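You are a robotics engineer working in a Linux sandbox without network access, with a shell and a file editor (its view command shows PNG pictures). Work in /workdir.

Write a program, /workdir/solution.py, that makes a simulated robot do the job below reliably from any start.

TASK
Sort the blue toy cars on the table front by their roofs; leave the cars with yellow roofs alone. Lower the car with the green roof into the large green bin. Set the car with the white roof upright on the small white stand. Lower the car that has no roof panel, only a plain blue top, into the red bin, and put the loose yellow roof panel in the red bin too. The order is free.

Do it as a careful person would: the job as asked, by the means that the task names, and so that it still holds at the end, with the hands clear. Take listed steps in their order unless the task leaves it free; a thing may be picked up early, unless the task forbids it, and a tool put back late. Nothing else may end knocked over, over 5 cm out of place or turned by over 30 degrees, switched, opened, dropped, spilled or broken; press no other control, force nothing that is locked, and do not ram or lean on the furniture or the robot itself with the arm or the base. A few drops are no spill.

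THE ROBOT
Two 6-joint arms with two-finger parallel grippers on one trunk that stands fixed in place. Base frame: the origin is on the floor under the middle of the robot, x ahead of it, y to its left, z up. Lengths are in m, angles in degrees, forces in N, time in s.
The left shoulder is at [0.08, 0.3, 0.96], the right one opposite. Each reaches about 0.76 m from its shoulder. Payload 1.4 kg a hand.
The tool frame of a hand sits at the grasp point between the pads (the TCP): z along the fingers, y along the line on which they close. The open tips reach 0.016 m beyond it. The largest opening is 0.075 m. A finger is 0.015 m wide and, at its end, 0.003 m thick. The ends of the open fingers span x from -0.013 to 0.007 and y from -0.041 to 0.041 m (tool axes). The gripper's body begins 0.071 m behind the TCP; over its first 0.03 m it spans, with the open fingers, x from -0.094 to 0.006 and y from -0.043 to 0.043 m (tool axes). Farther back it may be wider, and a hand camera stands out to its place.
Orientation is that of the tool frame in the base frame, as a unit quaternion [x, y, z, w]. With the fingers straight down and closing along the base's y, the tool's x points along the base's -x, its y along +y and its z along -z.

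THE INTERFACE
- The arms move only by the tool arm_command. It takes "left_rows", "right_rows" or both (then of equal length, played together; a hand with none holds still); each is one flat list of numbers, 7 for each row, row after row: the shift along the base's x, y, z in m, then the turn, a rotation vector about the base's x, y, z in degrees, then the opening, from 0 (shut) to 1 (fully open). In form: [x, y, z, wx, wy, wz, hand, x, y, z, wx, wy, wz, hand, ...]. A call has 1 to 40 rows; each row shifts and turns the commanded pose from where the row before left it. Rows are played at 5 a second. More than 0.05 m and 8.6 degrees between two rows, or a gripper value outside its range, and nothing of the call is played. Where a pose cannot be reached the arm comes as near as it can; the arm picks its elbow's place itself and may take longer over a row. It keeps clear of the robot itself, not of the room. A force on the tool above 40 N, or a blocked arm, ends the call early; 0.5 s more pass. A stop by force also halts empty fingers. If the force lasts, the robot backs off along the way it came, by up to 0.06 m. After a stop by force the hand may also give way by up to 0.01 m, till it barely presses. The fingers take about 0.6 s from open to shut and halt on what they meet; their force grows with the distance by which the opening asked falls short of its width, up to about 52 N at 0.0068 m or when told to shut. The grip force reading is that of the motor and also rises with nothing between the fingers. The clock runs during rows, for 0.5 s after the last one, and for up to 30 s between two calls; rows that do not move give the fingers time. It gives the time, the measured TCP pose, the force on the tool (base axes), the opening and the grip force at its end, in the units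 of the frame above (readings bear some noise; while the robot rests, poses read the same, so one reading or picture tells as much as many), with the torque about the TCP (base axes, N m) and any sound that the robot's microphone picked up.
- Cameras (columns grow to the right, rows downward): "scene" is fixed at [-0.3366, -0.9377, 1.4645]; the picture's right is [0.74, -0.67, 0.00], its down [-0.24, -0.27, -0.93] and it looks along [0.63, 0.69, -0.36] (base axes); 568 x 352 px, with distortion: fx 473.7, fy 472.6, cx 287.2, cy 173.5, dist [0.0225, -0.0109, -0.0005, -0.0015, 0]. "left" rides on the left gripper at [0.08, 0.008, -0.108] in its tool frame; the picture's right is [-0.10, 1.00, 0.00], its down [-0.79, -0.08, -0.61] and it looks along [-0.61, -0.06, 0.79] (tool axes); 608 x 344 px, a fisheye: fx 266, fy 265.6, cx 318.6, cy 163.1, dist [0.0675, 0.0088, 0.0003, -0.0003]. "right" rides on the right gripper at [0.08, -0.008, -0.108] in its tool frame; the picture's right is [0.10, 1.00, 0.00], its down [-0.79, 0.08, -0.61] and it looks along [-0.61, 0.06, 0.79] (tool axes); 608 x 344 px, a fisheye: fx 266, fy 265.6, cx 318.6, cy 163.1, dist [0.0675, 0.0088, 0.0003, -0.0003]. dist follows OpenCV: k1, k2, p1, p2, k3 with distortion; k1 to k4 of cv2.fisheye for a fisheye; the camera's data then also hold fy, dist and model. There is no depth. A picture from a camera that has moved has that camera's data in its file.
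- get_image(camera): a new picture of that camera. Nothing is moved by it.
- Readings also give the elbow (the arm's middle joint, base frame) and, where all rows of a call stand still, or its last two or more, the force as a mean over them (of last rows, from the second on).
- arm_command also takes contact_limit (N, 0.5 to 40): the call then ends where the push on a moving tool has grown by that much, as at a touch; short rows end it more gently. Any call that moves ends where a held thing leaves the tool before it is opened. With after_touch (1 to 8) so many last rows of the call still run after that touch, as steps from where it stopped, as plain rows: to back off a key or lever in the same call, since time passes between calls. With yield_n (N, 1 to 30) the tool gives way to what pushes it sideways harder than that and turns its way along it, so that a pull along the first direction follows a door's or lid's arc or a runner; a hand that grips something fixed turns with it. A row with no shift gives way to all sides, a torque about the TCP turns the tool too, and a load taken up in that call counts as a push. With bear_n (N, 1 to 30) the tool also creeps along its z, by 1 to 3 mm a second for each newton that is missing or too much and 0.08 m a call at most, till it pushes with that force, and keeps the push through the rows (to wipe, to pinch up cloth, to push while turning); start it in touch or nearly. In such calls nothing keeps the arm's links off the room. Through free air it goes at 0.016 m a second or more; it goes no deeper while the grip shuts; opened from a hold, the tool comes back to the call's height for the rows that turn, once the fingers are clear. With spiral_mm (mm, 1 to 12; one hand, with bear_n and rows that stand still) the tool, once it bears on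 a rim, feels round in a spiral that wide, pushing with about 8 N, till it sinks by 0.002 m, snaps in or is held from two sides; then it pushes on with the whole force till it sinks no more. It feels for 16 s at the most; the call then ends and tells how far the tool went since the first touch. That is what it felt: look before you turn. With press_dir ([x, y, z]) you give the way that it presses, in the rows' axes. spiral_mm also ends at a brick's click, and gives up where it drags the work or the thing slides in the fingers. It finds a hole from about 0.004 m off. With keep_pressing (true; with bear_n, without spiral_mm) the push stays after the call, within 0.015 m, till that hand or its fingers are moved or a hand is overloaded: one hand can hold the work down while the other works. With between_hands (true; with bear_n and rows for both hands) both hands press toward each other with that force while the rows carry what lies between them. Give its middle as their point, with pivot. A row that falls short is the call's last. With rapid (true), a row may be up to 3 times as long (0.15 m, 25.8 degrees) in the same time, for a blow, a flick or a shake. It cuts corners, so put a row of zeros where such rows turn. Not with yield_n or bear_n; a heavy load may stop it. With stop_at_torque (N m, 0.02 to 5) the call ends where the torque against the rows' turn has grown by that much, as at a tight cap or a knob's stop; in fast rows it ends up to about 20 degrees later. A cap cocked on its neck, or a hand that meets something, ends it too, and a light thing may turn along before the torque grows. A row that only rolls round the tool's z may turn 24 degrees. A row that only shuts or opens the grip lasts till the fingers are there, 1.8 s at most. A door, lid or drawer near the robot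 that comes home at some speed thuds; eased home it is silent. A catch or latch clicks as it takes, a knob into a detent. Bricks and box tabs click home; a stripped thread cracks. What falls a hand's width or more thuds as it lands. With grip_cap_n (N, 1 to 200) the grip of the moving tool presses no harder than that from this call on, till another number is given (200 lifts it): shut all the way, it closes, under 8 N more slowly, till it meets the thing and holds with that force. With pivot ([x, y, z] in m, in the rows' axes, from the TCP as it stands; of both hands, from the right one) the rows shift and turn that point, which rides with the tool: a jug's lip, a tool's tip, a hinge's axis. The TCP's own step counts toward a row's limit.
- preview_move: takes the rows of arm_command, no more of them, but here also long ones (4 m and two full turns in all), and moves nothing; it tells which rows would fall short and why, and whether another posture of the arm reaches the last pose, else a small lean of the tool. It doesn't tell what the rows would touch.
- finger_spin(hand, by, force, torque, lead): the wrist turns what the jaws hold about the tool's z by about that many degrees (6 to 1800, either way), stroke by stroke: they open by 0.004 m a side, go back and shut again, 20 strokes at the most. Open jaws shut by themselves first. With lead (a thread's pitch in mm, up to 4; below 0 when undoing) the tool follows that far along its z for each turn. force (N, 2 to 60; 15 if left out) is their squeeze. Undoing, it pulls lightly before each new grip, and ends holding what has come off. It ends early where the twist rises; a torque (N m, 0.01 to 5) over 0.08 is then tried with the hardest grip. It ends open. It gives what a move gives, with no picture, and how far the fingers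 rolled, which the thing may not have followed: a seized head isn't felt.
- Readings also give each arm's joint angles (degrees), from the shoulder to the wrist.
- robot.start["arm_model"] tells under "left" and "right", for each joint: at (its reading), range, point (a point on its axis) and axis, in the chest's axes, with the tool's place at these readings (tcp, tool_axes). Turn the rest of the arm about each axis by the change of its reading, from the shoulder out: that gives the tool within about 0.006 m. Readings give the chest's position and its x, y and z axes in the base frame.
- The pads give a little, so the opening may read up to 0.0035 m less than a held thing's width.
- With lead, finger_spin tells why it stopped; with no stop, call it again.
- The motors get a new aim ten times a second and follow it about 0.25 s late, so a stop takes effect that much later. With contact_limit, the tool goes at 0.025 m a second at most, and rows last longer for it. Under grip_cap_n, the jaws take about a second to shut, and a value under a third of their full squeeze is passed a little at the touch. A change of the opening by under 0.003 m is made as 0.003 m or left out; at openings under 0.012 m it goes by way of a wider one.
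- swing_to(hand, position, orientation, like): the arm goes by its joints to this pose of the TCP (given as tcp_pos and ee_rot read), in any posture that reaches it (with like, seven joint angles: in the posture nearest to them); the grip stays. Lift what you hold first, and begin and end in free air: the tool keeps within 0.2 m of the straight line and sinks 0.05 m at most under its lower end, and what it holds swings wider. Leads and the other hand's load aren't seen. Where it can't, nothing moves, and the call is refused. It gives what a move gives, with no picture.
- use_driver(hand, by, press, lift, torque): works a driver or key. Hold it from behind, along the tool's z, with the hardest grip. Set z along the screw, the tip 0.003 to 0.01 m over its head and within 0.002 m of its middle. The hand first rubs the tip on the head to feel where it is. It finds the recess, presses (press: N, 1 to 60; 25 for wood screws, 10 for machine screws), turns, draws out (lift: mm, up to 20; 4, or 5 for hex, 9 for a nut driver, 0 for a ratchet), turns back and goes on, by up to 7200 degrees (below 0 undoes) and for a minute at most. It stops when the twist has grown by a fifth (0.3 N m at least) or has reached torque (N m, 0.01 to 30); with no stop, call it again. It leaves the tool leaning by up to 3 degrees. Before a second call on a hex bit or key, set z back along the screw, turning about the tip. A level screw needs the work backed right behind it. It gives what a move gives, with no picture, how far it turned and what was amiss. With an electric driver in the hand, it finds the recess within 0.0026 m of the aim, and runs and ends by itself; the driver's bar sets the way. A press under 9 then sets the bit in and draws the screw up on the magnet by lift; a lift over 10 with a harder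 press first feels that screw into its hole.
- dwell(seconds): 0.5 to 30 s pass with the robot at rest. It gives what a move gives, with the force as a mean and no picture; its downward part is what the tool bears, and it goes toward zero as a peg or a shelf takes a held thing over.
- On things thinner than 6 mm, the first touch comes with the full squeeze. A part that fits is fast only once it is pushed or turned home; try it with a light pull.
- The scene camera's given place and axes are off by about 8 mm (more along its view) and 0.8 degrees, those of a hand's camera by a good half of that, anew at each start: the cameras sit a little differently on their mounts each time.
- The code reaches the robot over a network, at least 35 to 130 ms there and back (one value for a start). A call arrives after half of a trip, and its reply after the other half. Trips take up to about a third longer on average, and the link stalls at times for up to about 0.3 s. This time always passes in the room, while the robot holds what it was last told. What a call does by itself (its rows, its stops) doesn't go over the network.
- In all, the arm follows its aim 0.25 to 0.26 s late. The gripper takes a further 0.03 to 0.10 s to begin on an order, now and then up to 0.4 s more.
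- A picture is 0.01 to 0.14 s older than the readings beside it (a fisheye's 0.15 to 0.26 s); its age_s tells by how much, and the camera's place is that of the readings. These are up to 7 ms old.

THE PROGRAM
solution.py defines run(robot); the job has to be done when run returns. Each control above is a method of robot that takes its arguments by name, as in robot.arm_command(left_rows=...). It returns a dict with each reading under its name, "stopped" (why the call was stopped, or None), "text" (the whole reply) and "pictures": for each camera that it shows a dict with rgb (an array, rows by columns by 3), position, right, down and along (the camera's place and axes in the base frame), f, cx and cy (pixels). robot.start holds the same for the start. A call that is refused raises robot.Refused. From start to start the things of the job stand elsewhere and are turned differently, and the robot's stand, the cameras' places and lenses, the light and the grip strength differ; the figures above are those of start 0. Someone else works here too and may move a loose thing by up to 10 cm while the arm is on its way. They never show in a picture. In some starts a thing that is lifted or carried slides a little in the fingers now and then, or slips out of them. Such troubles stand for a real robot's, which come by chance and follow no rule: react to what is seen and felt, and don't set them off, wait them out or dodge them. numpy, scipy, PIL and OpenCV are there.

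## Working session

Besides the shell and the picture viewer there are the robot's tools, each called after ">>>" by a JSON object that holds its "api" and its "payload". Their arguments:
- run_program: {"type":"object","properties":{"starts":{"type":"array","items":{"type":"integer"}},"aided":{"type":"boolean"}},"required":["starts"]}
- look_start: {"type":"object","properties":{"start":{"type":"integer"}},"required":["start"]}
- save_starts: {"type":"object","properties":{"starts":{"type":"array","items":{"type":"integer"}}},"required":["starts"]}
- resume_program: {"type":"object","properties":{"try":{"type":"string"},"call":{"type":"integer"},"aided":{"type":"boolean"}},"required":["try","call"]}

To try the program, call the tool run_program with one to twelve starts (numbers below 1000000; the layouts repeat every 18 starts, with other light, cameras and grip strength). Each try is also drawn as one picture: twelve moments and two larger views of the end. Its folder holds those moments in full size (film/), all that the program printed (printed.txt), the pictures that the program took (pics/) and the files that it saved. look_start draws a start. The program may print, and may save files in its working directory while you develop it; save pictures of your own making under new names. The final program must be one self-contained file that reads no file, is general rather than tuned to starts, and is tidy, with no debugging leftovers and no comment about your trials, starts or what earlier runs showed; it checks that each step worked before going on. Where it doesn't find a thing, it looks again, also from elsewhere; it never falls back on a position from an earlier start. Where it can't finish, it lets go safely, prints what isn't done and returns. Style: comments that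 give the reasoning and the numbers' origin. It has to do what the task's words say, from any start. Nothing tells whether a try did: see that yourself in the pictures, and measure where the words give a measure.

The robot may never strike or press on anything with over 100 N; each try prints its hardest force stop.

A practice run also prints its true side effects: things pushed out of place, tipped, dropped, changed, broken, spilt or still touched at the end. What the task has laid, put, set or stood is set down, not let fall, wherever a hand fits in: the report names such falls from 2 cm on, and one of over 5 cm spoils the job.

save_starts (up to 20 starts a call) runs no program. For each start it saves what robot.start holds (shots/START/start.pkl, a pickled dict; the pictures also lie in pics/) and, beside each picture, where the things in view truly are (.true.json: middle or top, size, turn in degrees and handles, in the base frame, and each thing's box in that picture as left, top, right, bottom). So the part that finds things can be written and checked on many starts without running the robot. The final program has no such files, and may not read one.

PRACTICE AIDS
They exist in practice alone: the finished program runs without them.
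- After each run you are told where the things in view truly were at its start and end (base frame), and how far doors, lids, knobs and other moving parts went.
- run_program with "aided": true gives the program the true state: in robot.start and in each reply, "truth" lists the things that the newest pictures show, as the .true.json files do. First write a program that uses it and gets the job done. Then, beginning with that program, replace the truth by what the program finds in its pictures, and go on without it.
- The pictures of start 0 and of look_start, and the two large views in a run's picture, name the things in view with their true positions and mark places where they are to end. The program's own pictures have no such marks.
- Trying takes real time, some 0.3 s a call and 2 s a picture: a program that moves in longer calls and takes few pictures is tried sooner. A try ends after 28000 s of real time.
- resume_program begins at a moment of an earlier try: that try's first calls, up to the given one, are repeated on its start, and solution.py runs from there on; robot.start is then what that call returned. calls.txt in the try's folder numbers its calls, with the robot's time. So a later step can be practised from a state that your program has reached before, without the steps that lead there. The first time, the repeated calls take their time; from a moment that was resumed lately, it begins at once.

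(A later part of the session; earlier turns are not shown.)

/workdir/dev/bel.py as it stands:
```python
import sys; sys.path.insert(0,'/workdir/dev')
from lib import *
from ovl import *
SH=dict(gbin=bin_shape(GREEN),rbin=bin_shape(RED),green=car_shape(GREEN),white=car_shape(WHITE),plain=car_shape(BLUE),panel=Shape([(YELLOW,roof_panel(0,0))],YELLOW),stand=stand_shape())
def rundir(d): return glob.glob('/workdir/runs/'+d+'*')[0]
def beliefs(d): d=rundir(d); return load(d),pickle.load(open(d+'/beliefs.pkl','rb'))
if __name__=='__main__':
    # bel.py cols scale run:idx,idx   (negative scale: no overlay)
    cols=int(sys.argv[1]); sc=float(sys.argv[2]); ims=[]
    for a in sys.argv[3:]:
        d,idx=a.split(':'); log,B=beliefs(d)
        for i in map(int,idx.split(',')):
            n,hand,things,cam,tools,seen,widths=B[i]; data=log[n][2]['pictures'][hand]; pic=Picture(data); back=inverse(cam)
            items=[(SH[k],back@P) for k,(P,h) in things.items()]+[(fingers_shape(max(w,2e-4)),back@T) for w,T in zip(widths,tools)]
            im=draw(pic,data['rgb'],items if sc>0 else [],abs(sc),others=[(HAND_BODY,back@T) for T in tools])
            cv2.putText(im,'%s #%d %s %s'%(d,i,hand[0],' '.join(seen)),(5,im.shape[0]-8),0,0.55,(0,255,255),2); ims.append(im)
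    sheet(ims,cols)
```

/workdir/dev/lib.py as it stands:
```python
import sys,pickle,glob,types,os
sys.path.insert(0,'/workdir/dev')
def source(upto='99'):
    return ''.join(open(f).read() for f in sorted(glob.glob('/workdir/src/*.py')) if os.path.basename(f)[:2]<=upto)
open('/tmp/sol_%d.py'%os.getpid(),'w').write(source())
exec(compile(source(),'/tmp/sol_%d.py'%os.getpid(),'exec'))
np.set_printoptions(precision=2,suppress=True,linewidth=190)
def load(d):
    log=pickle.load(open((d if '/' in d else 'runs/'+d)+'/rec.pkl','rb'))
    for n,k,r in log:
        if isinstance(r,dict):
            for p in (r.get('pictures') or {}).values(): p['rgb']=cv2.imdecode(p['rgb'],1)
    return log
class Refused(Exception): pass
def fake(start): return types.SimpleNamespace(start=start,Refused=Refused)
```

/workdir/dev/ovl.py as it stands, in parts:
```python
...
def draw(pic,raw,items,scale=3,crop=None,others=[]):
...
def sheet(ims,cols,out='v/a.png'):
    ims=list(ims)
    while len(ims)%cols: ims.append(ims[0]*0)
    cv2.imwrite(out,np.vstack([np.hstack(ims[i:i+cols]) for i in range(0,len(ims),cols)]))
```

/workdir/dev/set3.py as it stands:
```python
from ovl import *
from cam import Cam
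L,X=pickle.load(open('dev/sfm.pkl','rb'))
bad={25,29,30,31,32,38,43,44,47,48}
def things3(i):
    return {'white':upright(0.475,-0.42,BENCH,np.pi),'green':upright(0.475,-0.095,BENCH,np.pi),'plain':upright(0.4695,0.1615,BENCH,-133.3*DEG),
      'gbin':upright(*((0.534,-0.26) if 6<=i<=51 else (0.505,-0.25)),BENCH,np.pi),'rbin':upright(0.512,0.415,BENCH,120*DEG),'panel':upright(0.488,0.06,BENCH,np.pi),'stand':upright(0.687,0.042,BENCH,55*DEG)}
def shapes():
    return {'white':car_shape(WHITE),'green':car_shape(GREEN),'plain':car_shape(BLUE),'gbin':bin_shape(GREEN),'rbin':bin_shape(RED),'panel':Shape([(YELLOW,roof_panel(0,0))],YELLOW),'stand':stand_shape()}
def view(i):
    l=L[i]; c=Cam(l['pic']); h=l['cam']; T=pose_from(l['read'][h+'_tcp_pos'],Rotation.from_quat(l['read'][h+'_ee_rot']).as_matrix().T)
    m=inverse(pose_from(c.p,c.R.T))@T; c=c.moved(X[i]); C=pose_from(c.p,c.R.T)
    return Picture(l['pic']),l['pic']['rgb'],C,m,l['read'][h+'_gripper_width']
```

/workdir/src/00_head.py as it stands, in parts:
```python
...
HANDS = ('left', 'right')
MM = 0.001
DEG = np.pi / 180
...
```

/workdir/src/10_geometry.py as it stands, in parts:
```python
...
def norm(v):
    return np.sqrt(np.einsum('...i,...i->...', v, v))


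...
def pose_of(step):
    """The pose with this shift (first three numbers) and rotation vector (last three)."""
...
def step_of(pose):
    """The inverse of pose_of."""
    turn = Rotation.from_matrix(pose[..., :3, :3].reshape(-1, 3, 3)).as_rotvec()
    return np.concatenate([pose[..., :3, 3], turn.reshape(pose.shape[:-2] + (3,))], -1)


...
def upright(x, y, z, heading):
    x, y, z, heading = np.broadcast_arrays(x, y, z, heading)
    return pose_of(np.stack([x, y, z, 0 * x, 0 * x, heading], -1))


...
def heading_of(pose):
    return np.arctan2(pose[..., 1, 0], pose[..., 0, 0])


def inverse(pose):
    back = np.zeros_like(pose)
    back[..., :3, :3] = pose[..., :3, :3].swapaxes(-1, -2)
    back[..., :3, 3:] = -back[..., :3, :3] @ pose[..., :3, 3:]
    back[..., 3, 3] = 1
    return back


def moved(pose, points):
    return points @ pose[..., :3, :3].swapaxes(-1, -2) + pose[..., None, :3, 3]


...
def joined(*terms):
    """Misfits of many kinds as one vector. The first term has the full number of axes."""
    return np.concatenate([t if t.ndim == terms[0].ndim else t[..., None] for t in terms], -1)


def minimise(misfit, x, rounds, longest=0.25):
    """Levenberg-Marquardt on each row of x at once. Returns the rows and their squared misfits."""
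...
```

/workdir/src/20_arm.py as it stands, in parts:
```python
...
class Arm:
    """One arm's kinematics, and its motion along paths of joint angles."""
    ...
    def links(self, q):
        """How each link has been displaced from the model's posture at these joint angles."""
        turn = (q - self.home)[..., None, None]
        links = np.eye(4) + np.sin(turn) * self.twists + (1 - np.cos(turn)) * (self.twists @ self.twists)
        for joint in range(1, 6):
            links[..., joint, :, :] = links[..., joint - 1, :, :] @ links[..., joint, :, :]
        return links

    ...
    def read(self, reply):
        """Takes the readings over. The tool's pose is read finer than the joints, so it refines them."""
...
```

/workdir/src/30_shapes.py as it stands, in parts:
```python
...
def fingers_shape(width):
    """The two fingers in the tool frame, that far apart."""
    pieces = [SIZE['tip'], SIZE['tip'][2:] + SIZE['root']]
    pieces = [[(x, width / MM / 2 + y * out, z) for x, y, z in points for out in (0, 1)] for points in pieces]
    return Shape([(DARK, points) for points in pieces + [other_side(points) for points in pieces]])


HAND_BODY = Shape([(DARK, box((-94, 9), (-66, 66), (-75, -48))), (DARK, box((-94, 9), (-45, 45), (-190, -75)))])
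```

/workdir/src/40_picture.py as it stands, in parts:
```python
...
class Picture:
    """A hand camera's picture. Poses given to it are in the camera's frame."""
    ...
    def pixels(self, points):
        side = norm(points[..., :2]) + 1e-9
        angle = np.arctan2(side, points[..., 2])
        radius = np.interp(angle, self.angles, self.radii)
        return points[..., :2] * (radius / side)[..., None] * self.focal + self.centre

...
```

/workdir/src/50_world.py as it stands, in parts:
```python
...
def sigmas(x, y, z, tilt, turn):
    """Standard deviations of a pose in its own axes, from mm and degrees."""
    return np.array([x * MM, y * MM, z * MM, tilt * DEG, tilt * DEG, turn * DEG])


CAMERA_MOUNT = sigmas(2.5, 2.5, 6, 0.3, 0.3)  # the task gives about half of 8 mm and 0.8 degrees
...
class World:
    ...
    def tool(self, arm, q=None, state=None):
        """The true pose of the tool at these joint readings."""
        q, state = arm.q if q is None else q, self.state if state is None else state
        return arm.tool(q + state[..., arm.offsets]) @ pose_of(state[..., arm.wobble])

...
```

View /workdir/v/a.png

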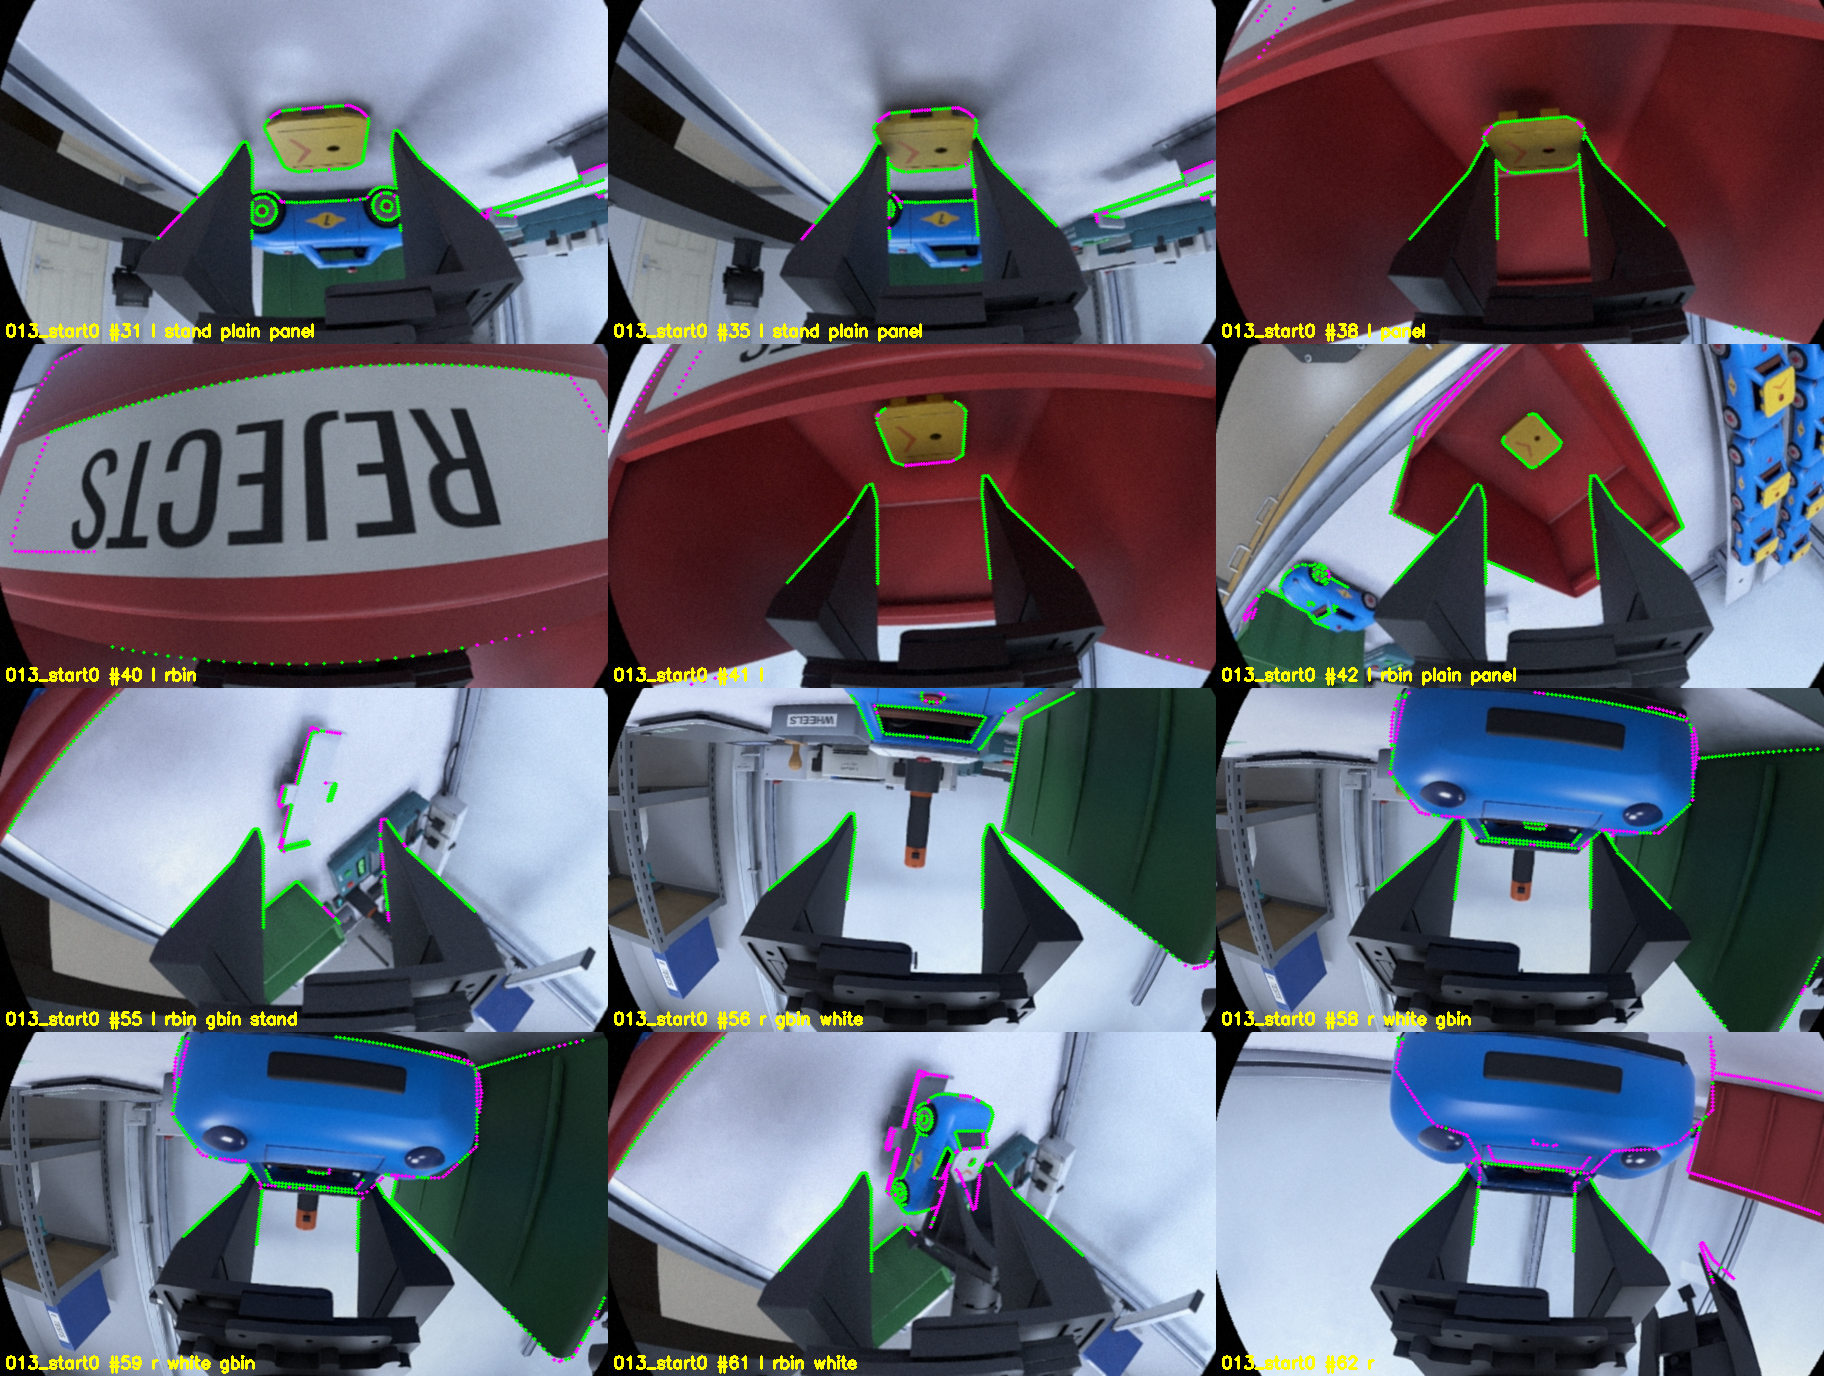

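```bash
cd /workdir; cat > dev/camtruth.py <<'EOF'
# true camera pose for each look of aided runs, from fits to things at their true poses -> RUN/cams.pkl
import sys; sys.path.insert(0,'/workdir/dev')
from bel import *
KIND=dict(gbin='good parts bin',rbin='reject bin',green='toy car',white='toy car',plain='toy car',panel='car roof',stand='car stand')
ZC=dict(gbin=0.0625,rbin=0.0625,green=0.0345,white=0.0345,plain=0.0345,panel=0.0035,stand=0.038)
def match(k,P,T):
    c=moved(P,np.array([[0,0,ZC[k]]]))[0]; C=[t for t in T if t['name']==KIND[k]]
    if not C: return None,None
    t=min(C,key=lambda t:norm(np.array(t.get('centre',t.get('top')))-c)); e=c-t.get('centre',t.get('top'))
    return (t,e) if norm(e)<0.04 else (None,None)
def true_pose(k,P,t):
    c=t.get('centre',t.get('top')); m=180 if k in('stand','panel') else 360; h=t['yaw']-90
    h+=m*round((heading_of(P)/DEG-h)/m); z=c[2]-ZC[k]
    return upright(c[0],c[1],min((0.85,0.855,0.881),key=lambda v:abs(v-z)),h*DEG)
def solve(d):
    log,B=beliefs(d); arms={h:Arm(fake(log[0][2]),h) for h in HANDS}; rng=np.random.default_rng(0); out=[]; known={}; last={h:np.zeros(6) for h in HANDS}; k0=0
    for i,(n,hand,things,cam,tools,seen,widths) in enumerate(B):
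        for j in range(k0,n):
            if log[j][0]=='arm_command':
                for h,a in arms.items():
                    q=a.q; a.read(log[j][2]); last[h]=np.where(np.abs(a.q-q)>0.1*DEG,np.sign(a.q-q),last[h])
        k0=n
        r=log[n][2]; pic=Picture(r['pictures'][hand]); back=inverse(cam); rows=[]
        items={k:(SH[k],back@P) for k,(P,h) in things.items()}
        rob=[(fingers_shape(max(w,2e-4)),back@T) for w,T in zip(widths,tools)]+[(HAND_BODY,back@T) for T in tools]
        held=[k for k,(P,h) in things.items() if h==hand]
        for k,(P,h) in things.items():
            t,e=match(k,P,r['truth'])
            if h or t is None or t.get('tilt') or k=='panel' or norm(items[k][1][:3,3])>0.6: continue
            f=pic.fit(*items[k],np.diag(sigmas(5,5,4,1.2,1.5)**2),[v for j,v in items.items() if j!=k]+rob,rng)
            if f is None or f.agreement<(0.45 if k=='stand' else 0.7) or f.points<25: continue
            S=np.diag(sigmas(0.5,0.5,0.3,0.1,0.35)**2); W=np.linalg.inv(np.linalg.cholesky(f.rows@S@f.rows.T+np.eye(6)))
            rows.append((W@f.rows,W@f.values,f.pose,true_pose(k,P,t)))
        if not rows: continue
        def mis(x):
            b=inverse(cam@pose_of(x)); return joined(x/sigmas(100,100,100,20,20),*[step_of(inverse(fp)@b@T)@R.T-v for R,v,fp,T in rows])
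        x,c=minimise(mis,[np.zeros(6)],8); x=x[0]; J=(mis(x+1e-6*np.eye(6))-mis(x[None]))/1e-6
        C=cam@pose_of(x)
        if c[0]>12*len(rows): continue
        out.append(dict(i=i,hand=hand,q=arms[hand].q,cam=C,L=np.linalg.cholesky(J@J.T).T,load=2.1*bool(held and held!=['panel']),side=last[hand],n=len(rows),err=x))
    pickle.dump((log[0][2],out),open(rundir(d)+'/cams.pkl','wb')); print(d,len(out),'of',len(B))
if __name__=='__main__':
    for d in sys.argv[1:]: solve(d)
EOF
cat > dev/ident2.py <<'EOF'
import sys; sys.path.insert(0,'/workdir/dev')
from bel import *
from scipy.optimize import least_squares
def torques(a,q,load):
    "gravity torque per joint: link weights (N) at rough centres, and the load at the TCP"
    L=a.links(q); ax=(L[...,:3,:3]@a.axes[...,None])[...,0]; pt=moved(L,a.points[:,None])[...,0,:]; T=L[...,5,:,:]@a.home_tool
    def tq(c,upto): return (np.cross(c[...,None,:]-pt,[0,0,-1.])*ax).sum(-1)*(np.arange(6)<=upto)
    hand=moved(T,np.array([[-0.044,0,-0.10]]))[...,0,:]
    own=12*tq((pt[...,1,:]+pt[...,2,:])/2,1)+10*tq((pt[...,2,:]+pt[...,3,:])/2,2)+4*tq(pt[...,4,:],3)+8*tq(hand,5)
    return own,tq(T[...,:3,3],5)*load[...,None]
def data(runs):
    G=[]
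    for d in runs:
        st,out=pickle.load(open(rundir(d)+'/cams.pkl','rb'))
        for h in HANDS:
            o=[e for e in out if e['hand']==h]
            if len(o)<8: continue
            a=Arm(fake(st),h); g={k:np.array([e[k] for e in o]) for k in('q','cam','L','load','side','i')}; g['arm']=a; g['name']=d+h[0]
            g['own'],g['ext']=torques(a,g['q'],g['load']); G.append(g)
    return G
def fit(g,feats,floor=sigmas(0.5,0.5,0.5,0.1,0.1)):
    "feats: list of (name, [N,6] joint pattern, prior sigma)"
    a=g['arm']; F=np.array([f[1] for f in feats]); sg=np.concatenate([CAMERA_MOUNT,sigmas(3,3,3,0.3,0.3),[f[2] for f in feats]])
    W=np.linalg.cholesky(np.linalg.inv(np.linalg.inv(g['L'].swapaxes(1,2)@g['L'])+np.diag(floor**2))).swapaxes(1,2)
    def err(x):
        x=x*sg; return step_of(inverse(g['cam'])@pose_of(x[6:12]*BASE)@a.tool(g['q']+np.tensordot(x[12:],F,1))@a.mount@pose_of(x[:6]))
    r=least_squares(lambda x:np.concatenate([(W@err(x)[...,None]).ravel(),x]),np.zeros(len(sg)),loss='soft_l1',f_scale=2.5)
    return r.x*sg,(r.fun[:-len(sg)].reshape(-1,6)**2).sum(1),err(r.x)
BASE=0
def feats(g,kinds):
    E=np.eye(6); one=np.ones((len(g['q']),1)); out=[('off',one*E[j],3*DEG) for j in range(6)]
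    for k in kinds:
        for j in range(6):
            pat={'own':g['own'],'ext':g['ext'],'tot':g['own']+g['ext'],'side':g['side'],'sign':np.tanh((g['own']+g['ext'])/0.1),'gain':g['q']-g['q'].mean(0),'sin':np.sin(g['q']),'cos':np.cos(g['q'])}[k]
            out.append((k,pat*E[j],dict(own=[.3,.3,.3,3,3,3][j],ext=[.5,.5,.5,5,5,5][j],tot=[.3,.3,.3,3,3,3][j],side=0.5,sign=1,gain=1,sin=1,cos=1)[k]*DEG))
    return out
if __name__=='__main__':
    for g in data(sys.argv[1:]):
        print(g['name'],len(g['q']))
        for BASE,kinds in((0,[]),(1,[]),(0,['side']),(0,['ext']),(0,['tot']),(0,['sign']),(0,['gain']),(0,['tot','sign']),(0,['tot','sign','side'])):
            x,chi,e=fit(g,feats(g,kinds)); print('  ',BASE,kinds,'chi %.1f max %.0f'%(chi.mean(),chi.max()),*(x[12:]/DEG).reshape(-1,6).round(1),x[6:9]/MM*BASE if BASE else '')
EOF
export OMP_NUM_THREADS=1 OPENBLAS_NUM_THREADS=1; (python dev/camtruth.py 012 & python dev/camtruth.py 013_start0; wait); python dev/ident2.py 012 013_start0
```

```text
013_start0 58 of 63
012 64 of 64
012l 39
   0 [] chi 6.3 max 44 [0.5 0.3 0.  0.  1.9 0.1] 
   1 [] chi 4.0 max 12 [ 0.1  0.5 -0.4  0.5  1.8  0.1] [ 4.95 -1.33 -5.31]
   0 ['side'] chi 4.5 max 32 [0.5 0.3 0.1 0.  1.8 0.1] [-0.1 -0.  -0.   0.  -0.1 -0. ] 
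   0 ['ext'] chi 6.3 max 44 [0.5 0.3 0.  0.  1.9 0.1] [0. 0. 0. 0. 0. 0.] 
   0 ['tot'] chi 5.0 max 38 [ 0.5  0.2 -0.6 -0.   1.7  0.1] [ 0.  -0.   0.1  0.4  2.8 -0. ] 
   0 ['sign'] chi 5.4 max 33 [0.5 0.1 0.2 0.1 1.7 0.1] [-0.   0.   0.   0.   0.5 -0. ] 
   0 ['gain'] chi 4.8 max 22 [ 0.4  0.5 -0.2 -0.   1.9  0.1] [-0.4 -0.2  0.1  0.2 -0.6 -0.2] 
   0 ['tot', 'sign'] chi 4.8 max 31 [ 0.5  0.2 -0.5  0.   1.6  0.1] [-0.  -0.   0.1  0.4 -1.6 -0. ] [ 0.   0.  -0.1  0.   0.8 -0. ] 
   0 ['tot', 'sign', 'side'] chi 3.4 max 23 [ 0.5  0.2 -0.6  0.   1.6  0.1] [ 0.  -0.   0.1  0.4 -3.2 -0. ] [-0.   0.  -0.1  0.   1.  -0. ] [-0.1 -0.  -0.   0.  -0.1 -0. ] 
012r 25
   0 [] chi 25.9 max 105 [-0.5  1.3  1.2  0.9  0.5  0.2] 
   1 [] chi 6.1 max 18 [-0.3  0.7 -0.4  3.5  0.9  0.7] [16.16  1.2  -5.75]
   0 ['side'] chi 20.7 max 56 [-0.6  1.1  1.   1.2  0.3  0.1] [-0.2  0.1 -0.1 -0.1 -0.2 -0.1] 
   0 ['ext'] chi 23.1 max 100 [-0.7  1.4  0.9  1.1  0.2  0.1] [-0.  -0.  -0.4 -2.5  1.5 -3.1] 
   0 ['tot'] chi 19.5 max 101 [-0.7  1.9  1.3  1.2  0.1  0.1] [-0.  -0.1 -0.2  0.9  1.   1.3] 
   0 ['sign'] chi 23.0 max 105 [-0.5  0.9  1.3  0.7  0.4  0.2] [ 0.   0.1  0.1  0.1  0.5 -0.1] 
   0 ['gain'] chi 13.9 max 54 [-0.2  2.2 -1.3  2.3  0.1  0.4] [-0.9 -0.5  0.6  0.3 -0.4 -0.9] 
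   0 ['tot', 'sign'] chi 18.0 max 100 [-0.6  1.4  1.4  0.9  0.2  0.2] [-0.  -0.  -0.2  0.9 -1.3  0.3] [0.  0.1 0.2 0.1 0.6 0.3] 
   0 ['tot', 'sign', 'side'] chi 12.7 max 55 [-0.6  1.5  0.4  1.5  0.   0.1] [ 0.  -0.1 -0.1  0.9 -2.5  0.5] [0.  0.2 0.  0.2 0.8 0.6] [-0.2  0.1 -0.   0.  -0.2 -0.1] 
013_start0l 34
   0 [] chi 34.0 max 649 [ 0.4  0.5 -0.5  0.4  1.7 -0.1] 
   1 [] chi 26.7 max 665 [-0.1  0.6  0.1  0.3  1.6 -0. ] [14.76 -3.76 -4.4 ]
   0 ['side'] chi 31.0 max 624 [ 0.4  0.4 -0.5  0.4  1.5 -0.1] [-0.1 -0.  -0.  -0.1 -0.1 -0.1] 
   0 ['ext'] chi 32.7 max 646 [ 0.4  0.5 -0.4  0.3  1.6 -0.1] [-0.   0.   0.1 -0.9 -6.5 -6. ] 
   0 ['tot'] chi 32.5 max 634 [ 0.4  0.6 -0.5  0.2  1.7 -0.1] [ 0.  -0.  -0.1  0.7  0.8 -3.4] 
   0 ['sign'] chi 33.5 max 646 [ 0.4  0.4 -0.5  0.3  1.7 -0.1] [ 0.   0.  -0.1  0.  -0.  -1.9] 
   0 ['gain'] chi 31.8 max 678 [ 0.4  0.6 -0.8  0.6  1.7 -0. ] [-0.5 -0.2 -0.1 -0.2 -0.5 -0.3] 
   0 ['tot', 'sign'] chi 31.5 max 632 [ 0.4  0.5 -0.6  0.3  1.7 -0.1] [-0.  -0.  -0.   0.6  4.3 -1.4] [-0.   0.1 -0.1  0.  -0.7 -1.9] 
   0 ['tot', 'sign', 'side'] chi 28.8 max 612 [ 0.4  0.4 -0.7  0.3  1.6 -0.1] [-0.  -0.   0.   0.5  4.2 -1.5] [-0.   0.  -0.1  0.  -0.7 -2. ] [-0.1 -0.  -0.  -0.  -0.1 -0.1] 
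013_start0r 24
   0 [] chi 68.6 max 172 [-0.4  1.6 -1.7  4.   0.6  0.3] 
   1 [] chi 9.3 max 71 [-0.2  0.6 -0.5  3.8  1.2  0.8] [18.12 -0.93 -5.33]
   0 ['side'] chi 51.9 max 134 [-0.1  1.8 -1.9  3.8  0.7  0.5] [-0.4  0.1  0.1  0.1 -0.  -0.1] 
   0 ['ext'] chi 64.3 max 171 [-0.5  1.3 -1.3  3.8  0.5  0.3] [-0.   0.4 -1.3  4.2 -0.3  3.9] 
   0 ['tot'] chi 43.7 max 123 [-0.7  1.9 -3.   3.2  0.7  0. ] [ 0.  -0.1  0.1  1.9 -0.4  2.5] 
   0 ['sign'] chi 68.3 max 167 [-0.4  1.5 -1.6  3.7  0.6  0.3] [-0.   0.2 -0.2  0.4 -0.   0.8] 
   0 ['gain'] chi 24.7 max 111 [-0.3  2.8 -3.5  4.4  0.4  0.4] [-1.4 -0.6  0.2 -0.6  0.1 -0.3] 
   0 ['tot', 'sign'] chi 43.7 max 126 [-0.7  1.8 -2.7  2.9  0.7  0. ] [-0.  -0.1  0.1  1.9 -0.6  0.7] [ 0.   0.2 -0.3  0.3  0.   0.8] 
   0 ['tot', 'sign', 'side'] chi 29.0 max 82 [-0.4  2.6 -3.3  2.9  0.6  0.2] [-0.  -0.1  0.2  1.5  1.4  0. ] [-0.   0.3 -0.3  0.3 -0.3  0. ] [-0.4 -0.  -0.  -0.  -0.  -0.1] 
```

```bash
cd /workdir; python - <<'EOF'
p='dev/ident2.py'; s=open(p).read()
s=s.replace("pose_of(x[6:12]*BASE)@","upright(*a.points[1],0)@pose_of(x[6:12]*BASE)@upright(*-a.points[1],0)@").replace("sigmas(3,3,3,0.3,0.3)","sigmas(8,8,8,1,1)")
s=s.replace("x[6:9]/MM*BASE if BASE else ''","*([x[6:9]/MM,x[9:12]/DEG] if np.any(BASE) else []),'mount',(x[:6]/[MM,MM,MM,DEG,DEG,DEG]).round(1)")
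a=s.index("        for BASE,kinds in("); b=s.index("            x,chi,e=")
s=s[:a]+"        for BASE,kinds in((np.array([1,1,1,0,0,0]),[]),(np.array([0,0,0,1,1,1]),[]),(1,[]),(1,['side']),(1,['ext']),(1,['tot']),(1,['sign'])):\n"+s[b:]
s=s.replace("'chi %.1f max %.0f'%(chi.mean(),chi.max())","'chi %.1f max %.0f #%d'%(np.minimum(chi,50).mean(),chi.max(),g['i'][chi.argmax()])")
open(p,'w').write(s)
EOF
python dev/ident2.py 012 013_start0
```

```text
012l 39
   [1 1 1 0 0 0] [] chi 4.4 max 12 #53 [ 0.4  0.3 -0.5  0.6  1.9 -0. ] [ 2.23 -3.51 -4.92] [0. 0. 0.] mount [ 1.2  1.6  5.4  0.3 -0.4 -0.3]
   [0 0 0 1 1 1] [] chi 5.3 max 26 #0 [2.  1.2 0.1 0.  1.9 0.1] [ 0. -0. -0.] [-0.23 -0.9   1.58] mount [ 0.4 -0.2  9.3  0.4 -0.4 -0.3]
   1 [] chi 3.8 max 12 #53 [ 0.3  1.  -0.5  0.5  1.9  0.1] [ 2.35 -3.06 -5.  ] [-0.12 -0.77 -0.02] mount [ 1.1  1.5  5.4  0.3 -0.5 -0.4]
   1 ['side'] chi 2.5 max 10 #14 [ 0.3  0.8 -0.3  0.5  1.7  0.1] [-0.1 -0.  -0.   0.  -0.1 -0. ] [ 2.08 -2.82 -4.02] [-0.02 -0.69 -0.02] mount [ 1.2  1.1  6.4  0.3 -0.4 -0.4]
   1 ['ext'] chi 3.8 max 12 #53 [ 0.3  1.  -0.5  0.5  1.9  0.1] [0. 0. 0. 0. 0. 0.] [ 2.35 -3.06 -5.  ] [-0.12 -0.77 -0.02] mount [ 1.1  1.5  5.4  0.3 -0.5 -0.4]
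   1 ['tot'] chi 3.5 max 11 #53 [ 0.3  0.1 -0.   0.3  1.8  0.1] [ 0.   0.   0.   0.3  1.5 -0. ] [ 2.84 -3.11 -3.29] [-0.08 -0.7  -0.02] mount [ 1.  -0.6  7.9  0.3 -0.4 -0.4]
   1 ['sign'] chi 3.7 max 12 #53 [ 0.3  0.7 -0.3  0.5  1.7  0.1] [-0.   0.1 -0.   0.1  0.2 -0. ] [ 2.1  -2.86 -4.19] [-0.06 -0.66 -0.02] mount [ 1.1  1.   6.4  0.3 -0.4 -0.4]
012r 25
   [1 1 1 0 0 0] [] chi 7.2 max 23 #6 [ 0.1  0.4 -0.7  3.8  0.8  0.6] [11.58  1.73 -6.14] [ 0. -0.  0.] mount [ 2.8  4.  -5.3 -0.1  0.1 -0. ]
   [0 0 0 1 1 1] [] chi 16.5 max 70 #6 [11.1  1.8  1.   1.1  0.6  0.2] [ 0. -0. -0.] [  0.31  -0.72 -11.56] mount [ 3.4  9.6 -7.1  0.3  0.  -0.1]
   1 [] chi 5.7 max 12 #34 [ 0.1  1.1 -0.5  3.5  1.   0.7] [11.38  0.75 -6.21] [ 0.16 -0.79 -0.02] mount [ 3.6  4.1 -5.7  0.1  0.2  0.1]
   1 ['side'] chi 2.8 max 5 #60 [ 0.1  1.1 -0.8  3.8  0.9  0.7] [-0.2  0.   0.  -0.  -0.1 -0.1] [11.79  0.44 -5.76] [ 0.18 -0.76 -0.02] mount [ 4.2  2.8 -4.9 -0.   0.2  0. ]
   1 ['ext'] chi 5.4 max 12 #34 [ 0.1  1.  -0.3  3.5  1.   0.7] [ 0.   0.  -0.   0.3  2.8 -0.2] [12.1   0.29 -4.88] [ 0.15 -0.8  -0.02] mount [ 4.   2.9 -5.   0.   0.2  0. ]
   1 ['tot'] chi 4.7 max 13 #34 [ 0.2 -0.1  0.7  2.9  1.1  0.7] [ 0.   0.1 -0.1  0.4  1.1 -0.9] [13.69  1.05 -3.72] [ 0.19 -0.74 -0.02] mount [ 3.   1.8 -4.7  0.2  0.2  0.1]
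   1 ['sign'] chi 5.6 max 13 #6 [ 0.2  0.8 -0.2  3.   0.9  0.7] [ 0.   0.1 -0.   0.3  0.1 -0.2] [11.39  0.34 -5.07] [ 0.1  -0.72 -0.02] mount [ 3.9  3.7 -5.3  0.1  0.2  0. ]
013_start0l 34
   [1 1 1 0 0 0] [] chi 12.4 max 643 #41 [ 0.3 -0.1 -0.   0.6  1.7 -0.2] [ 3.67 -2.32 -3.9 ] [0. 0. 0.] mount [-0.3  0.3  7.1  0.3 -0.3 -0.2]
   [0 0 0 1 1 1] [] chi 10.3 max 669 #41 [ 2.6  1.4 -0.   0.   1.7 -0. ] [-0.  0.  0.] [-0.35 -1.21  2.3 ] mount [ 0.  -0.7  9.4  0.7 -0.4 -0.3]
   1 [] chi 8.4 max 666 #41 [ 0.3  0.8  0.1  0.3  1.7 -0. ] [ 2.8  -1.71 -4.67] [-0.24 -1.09 -0.02] mount [-0.1  1.5  7.6  0.6 -0.4 -0.3]
   1 ['side'] chi 7.1 max 645 #41 [ 0.3  0.7  0.2  0.3  1.6 -0. ] [-0.1 -0.  -0.  -0.  -0.1 -0.1] [ 2.2  -1.9  -4.64] [-0.13 -1.08 -0.02] mount [ 0.3  1.2  8.6  0.6 -0.4 -0.3]
   1 ['ext'] chi 8.3 max 667 #41 [ 0.3  0.9  0.1  0.3  1.6 -0. ] [-0.  -0.   0.1 -0.3  1.7 -2.1] [ 2.86 -1.75 -4.62] [-0.26 -1.14 -0.02] mount [-0.1  1.4  7.6  0.6 -0.4 -0.3]
   1 ['tot'] chi 7.4 max 691 #41 [0.3 0.2 0.4 0.3 1.7 0. ] [-0.   0.   0.   0.1  1.3 -0.9] [ 3.6  -1.92 -3.33] [-0.26 -1.17 -0.03] mount [ 0.1 -0.3  9.5  0.5 -0.4 -0.3]
   1 ['sign'] chi 7.9 max 668 #41 [ 0.3  0.8  0.2  0.4  1.6 -0. ] [-0.   0.1  0.   0.   0.2 -0.4] [ 2.81 -1.85 -3.28] [-0.27 -1.22 -0.02] mount [-0.   0.   8.9  0.5 -0.4 -0.3]
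013_start0r 24
   [1 1 1 0 0 0] [] chi 9.4 max 84 #62 [ 0.2  0.4 -0.5  3.9  1.   0.7] [14.18 -0.07 -4.34] [-0.  0.  0.] mount [ 5.2  2.5 -6.1 -0.2  0.1 -0. ]
   [0 0 0 1 1 1] [] chi 20.7 max 99 #62 [36.2  1.1 -0.7  3.9  0.9  0.2] [ 0. -0. -0.] [  0.23  -0.35 -36.57] mount [ 1.6 -0.1 -4.3 -0.4  0.1 -0. ]
   1 [] chi 8.2 max 67 #62 [ 0.2  0.8 -0.5  3.7  1.2  0.8] [14.13 -0.36 -5.7 ] [ 0.01 -0.62 -0.01] mount [ 5.   2.8 -6.4 -0.1  0.4  0.1]
   1 ['side'] chi 5.1 max 29 #62 [ 0.3  0.9 -0.6  3.6  1.2  0.8] [-0.1 -0.1 -0.   0.1  0.  -0.1] [13.65 -0.79 -5.84] [-0.02 -0.66  0.  ] mount [ 4.7  3.1 -6.8  0.   0.3  0.1]
   1 ['ext'] chi 7.1 max 36 #62 [ 0.2  0.6 -0.3  3.7  1.   0.7] [-0.   0.3 -0.4  1.9  0.3  2.4] [13.99  0.04 -6.06] [ 0.05 -0.68 -0.02] mount [ 5.   2.6 -5.5 -0.1  0.2  0. ]
   1 ['tot'] chi 6.0 max 33 #60 [ 0.1 -0.3  0.2  3.3  1.1  0.7] [ 0.   0.1 -0.1  0.6  0.4  0.7] [14.5   0.71 -6.28] [ 0.06 -0.71 -0.03] mount [ 4.5  1.9 -4.6  0.   0.3  0.1]
   1 ['sign'] chi 8.2 max 68 #62 [ 0.2  0.7 -0.5  3.4  1.2  0.8] [-0.   0.1 -0.1  0.4 -0.   0.3] [14.09 -0.26 -5.81] [ 0.01 -0.6  -0.01] mount [ 5.1  2.9 -6.4 -0.1  0.3  0.1]
```

```bash
cd /workdir; cat > dev/crop.py <<'EOF'
import sys; sys.path.insert(0,'/workdir/dev')
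from bel import *
# crop.py thing cols scale w h run:idx,..   (negative scale: no overlay)
th=sys.argv[1]; cols=int(sys.argv[2]); sc=float(sys.argv[3]); W,H=int(sys.argv[4]),int(sys.argv[5]); ims=[]
for a in sys.argv[6:]:
    d,idx=a.split(':'); log,B=beliefs(d)
    for i in map(int,idx.split(',')):
        n,hand,things,cam,tools,seen,widths=B[i]; data=log[n][2]['pictures'][hand]; pic=Picture(data); back=inverse(cam)
        items={k:(SH[k],back@P) for k,(P,h) in things.items()}; rob=[(fingers_shape(max(w,2e-4)),back@T) for w,T in zip(widths,tools)]
        im=draw(pic,data['rgb'],[items[th]] if sc>0 else [],abs(sc),others=[v for k,v in items.items() if k!=th]+rob)
        c=(pic.pixels(moved(items[th][1],SH[th].middle[None]))[0]*abs(sc)).astype(int).clip([0,0],im.shape[1::-1])
        im=np.pad(im,((H,H),(W,W),(0,0)))[c[1]+H//2:c[1]+H//2+H,c[0]+W//2:c[0]+W//2+W].copy(); cv2.putText(im,'#%d'%i,(5,18),0,0.6,(0,255,255),2); ims.append(im)
sheet(ims,cols)
EOF
python dev/crop.py panel 3 -4 560 400 013_start0:30,31,35,36,38,41
```

```text
(no output)
```

View /workdir/v/a.png

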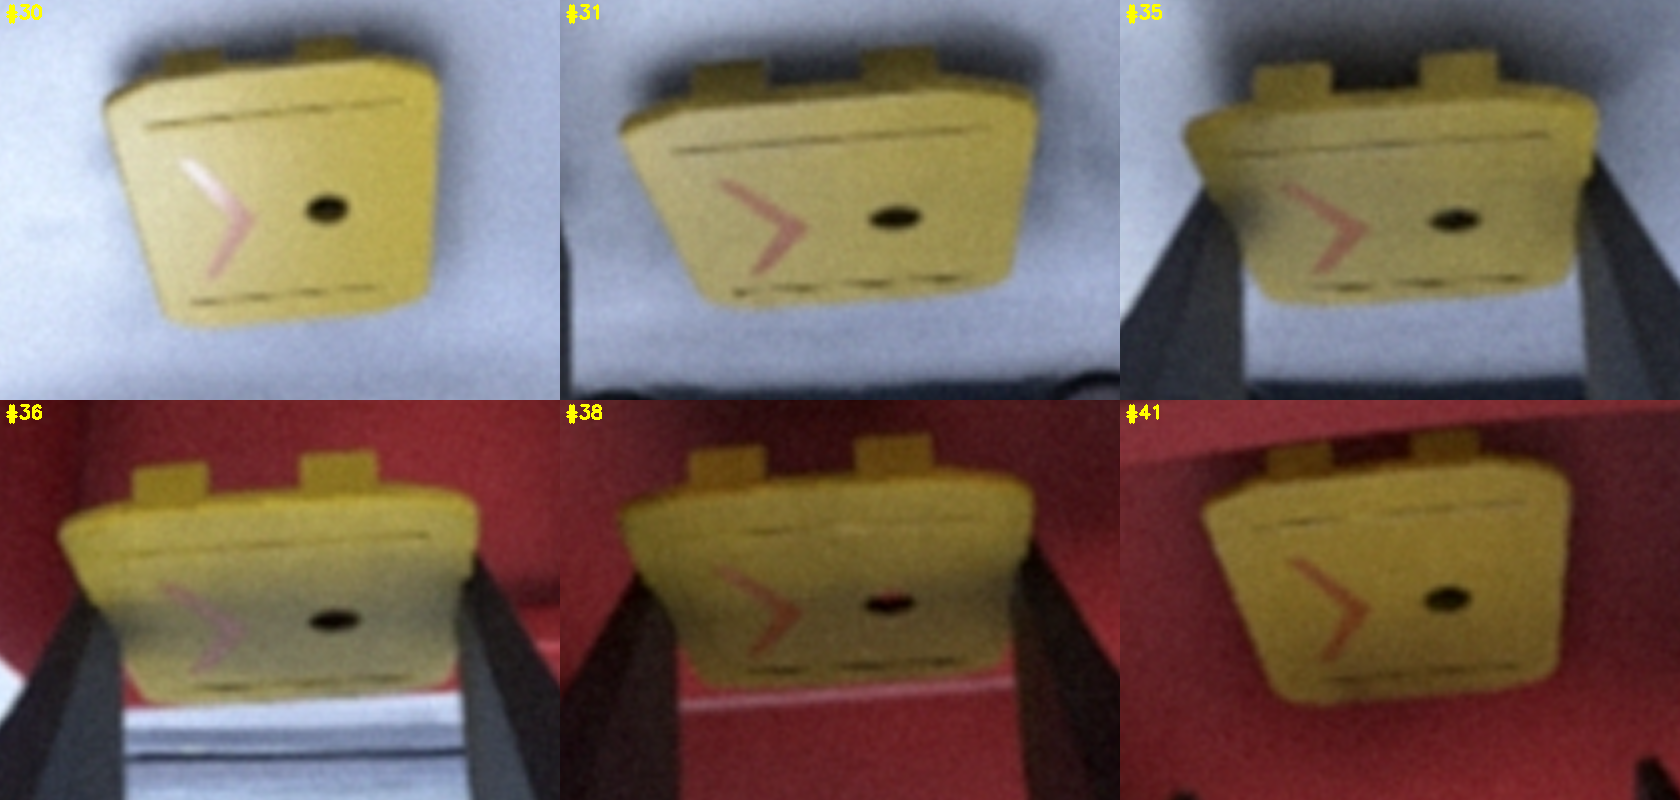

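```bash
cd /workdir; cat dev/refine.py; python dev/crop.py green 3 -5 560 400 013_start0:3,9,14 013_start14:3,9,8
```

```text
"bundle adjustment of SIZE entries and per-view camera corrections"
from set3 import *
import lib, re, copy
def flat(keys): return np.concatenate([np.ravel(SIZE[k]) for k in keys]).astype(float)
def unflat(keys,v):
    i=0
    for k in keys:
        a=np.array(SIZE[k],float); b=v[i:i+a.size].reshape(a.shape); i+=a.size
        SIZE[k]=[tuple(r) for r in b.tolist()] if a.ndim==2 else b.tolist()
def rawverts(make):
    class Raw:
        def __init__(s,parts,*a,**k): s.v=np.vstack([np.array(p,float) for _,p in parts])*MM
    keep=lib.Shape; lib.Shape=Raw; globals()['Shape']=Raw
    try: return make().v
    finally: lib.Shape=keep; globals()['Shape']=keep
def refine(keys,views,sig,rounds=8,fixed=(),reach0=7):
    """views: dicts pic, items=[(make, camera_from_thing)], others, prior (6 sigmas), pivot"""
    th0=flat(keys); th=th0.copy(); n=len(th); sg=np.full(n,float(sig))
    i=0
    for k in keys:
        for kk,j in fixed:
            if kk==k: sg[i+j]=0.05
        i+=np.size(SIZE[k])
    for v in views: v.setdefault('x',np.zeros(6))
    for it in range(rounds):
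        cache={}
        def get(make):
            if make not in cache:
                unflat(keys,th); sh=make(); v0=rawverts(make); D=[]
                for j in range(n):
                    t=th.copy(); t[j]+=0.01; unflat(keys,t); D.append((rawverts(make)-v0)/0.01)
                unflat(keys,th); off=np.cumsum([0]+[len(p) for p in sh.parts])
                idx=np.array([[off[o]+norm(sh.parts[o]-e).argmin() for e in ed] for ed,o in zip(sh.edges,sh.owners)])
                cache[make]=(sh,np.array(D),idx)
            return cache[make]
        H=np.diag(1/sg**2); g=(th0-th)/sg**2; blocks=[]; R=[]; A=[]
        for v in views:
            pic=v['pic']; M=pose_of(v['x']); items=[(get(mk)[0],M@T) for mk,T in v['items']]; Js=[];rs=[]
            for q,(mk,_) in enumerate(v['items']):
                sh,D,idx=get(mk); T=items[q][1]
                if not D.any() and not v.get('anchor',True): continue
                P,al,pa=pic.outline(sh,T,items[:q]+items[q+1:]+v['others'],3)
                if len(P)<5: continue
                px,ac=pic.edge_pixels(T,P,al); reach=max(3,reach0-it); s,ex=pic.edge_signs(px,ac,pa,reach)
                vote=s/(1+(ex/max(1.5,5-0.7*it))**2)**2; b=vote.argmax(1); r=ex[range(len(b)),b]; w=vote.max(1); r[w<1e-4]=0
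                a=sh.edges[:,0]; d=sh.edges[:,1]-a; f=np.clip(((P[:,None]-a)*d).sum(-1)/(d*d).sum(-1),0,1); e=norm(P[:,None]-a-f[...,None]*d).argmin(1); f=f[range(len(e)),e][:,None]
                G=np.stack([((pic.pixels(moved(T,P+1e-5*k))-px)*ac).sum(1)/1e-5 for k in np.eye(3)],1)
                Jt=np.einsum('nk,jnk->nj',G,D[:,idx[e,0]]*(1-f)+D[:,idx[e,1]]*f)
                Jc=((pic.pixels(moved(pose_of(1e-5*np.eye(6))@T,P))-px)*ac).sum(-1).T/1e-5
                ww=np.sqrt(w)/2.0; Js.append(np.hstack([Jt,Jc])*ww[:,None]); rs.append(r*ww); R.append(r[w>0.1]); A.append((w>0.05)&(np.abs(r)<1.5))
            if not Js: blocks.append(None); continue
            J=np.vstack(Js); r=np.concatenate(rs); B=J.T@J; bb=J.T@r; Pi=np.diag(1/np.array(v['prior'])**2)
            C=np.linalg.inv(B[n:,n:]+Pi); bc=bb[n:]-Pi@v['x']
            H+=B[:n,:n]-B[:n,n:]@C@B[n:,:n]; g+=bb[:n]-B[:n,n:]@C@bc; blocks.append((C,bc,B[n:,:n]))
        d=np.linalg.solve(H,g)*(it>0); th+=d
        for v,bl in zip(views,blocks):
            if bl: v['x']=v['x']+bl[0]@(bl[1]-bl[2]@d)
        print(it,'median px %.2f within1.5 %.2f maxstep %.1f'%(np.median(np.abs(np.concatenate(R))),np.concatenate(A).mean(),np.abs(d).max()),flush=True)
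    unflat(keys,np.round(th*2)/2)
def store(keys):
    s=open('/workdir/src/30_shapes.py').read(); a=s.index('SIZE = dict('); b=s.index('\n)\n',a)
    f=lambda v:re.sub(r'\.0\b','',repr(v))
    s=s[:a]+'SIZE = dict(\n'+'\n'.join('    %s=%s,'%(k,f(v)) for k,v in SIZE.items())+s[b:]
    open('/workdir/src/30_shapes.py','w').write(s)
    for k in keys: print(k,f(SIZE[k]))
MK={'white':lambda:car_shape(WHITE),'green':lambda:car_shape(GREEN),'plain':lambda:car_shape(BLUE),'gbin':lambda:bin_shape(GREEN),'rbin':lambda:bin_shape(RED),'panel':lambda:lib.Shape([(YELLOW,roof_panel(0,0))],YELLOW),'stand':stand_shape}
```

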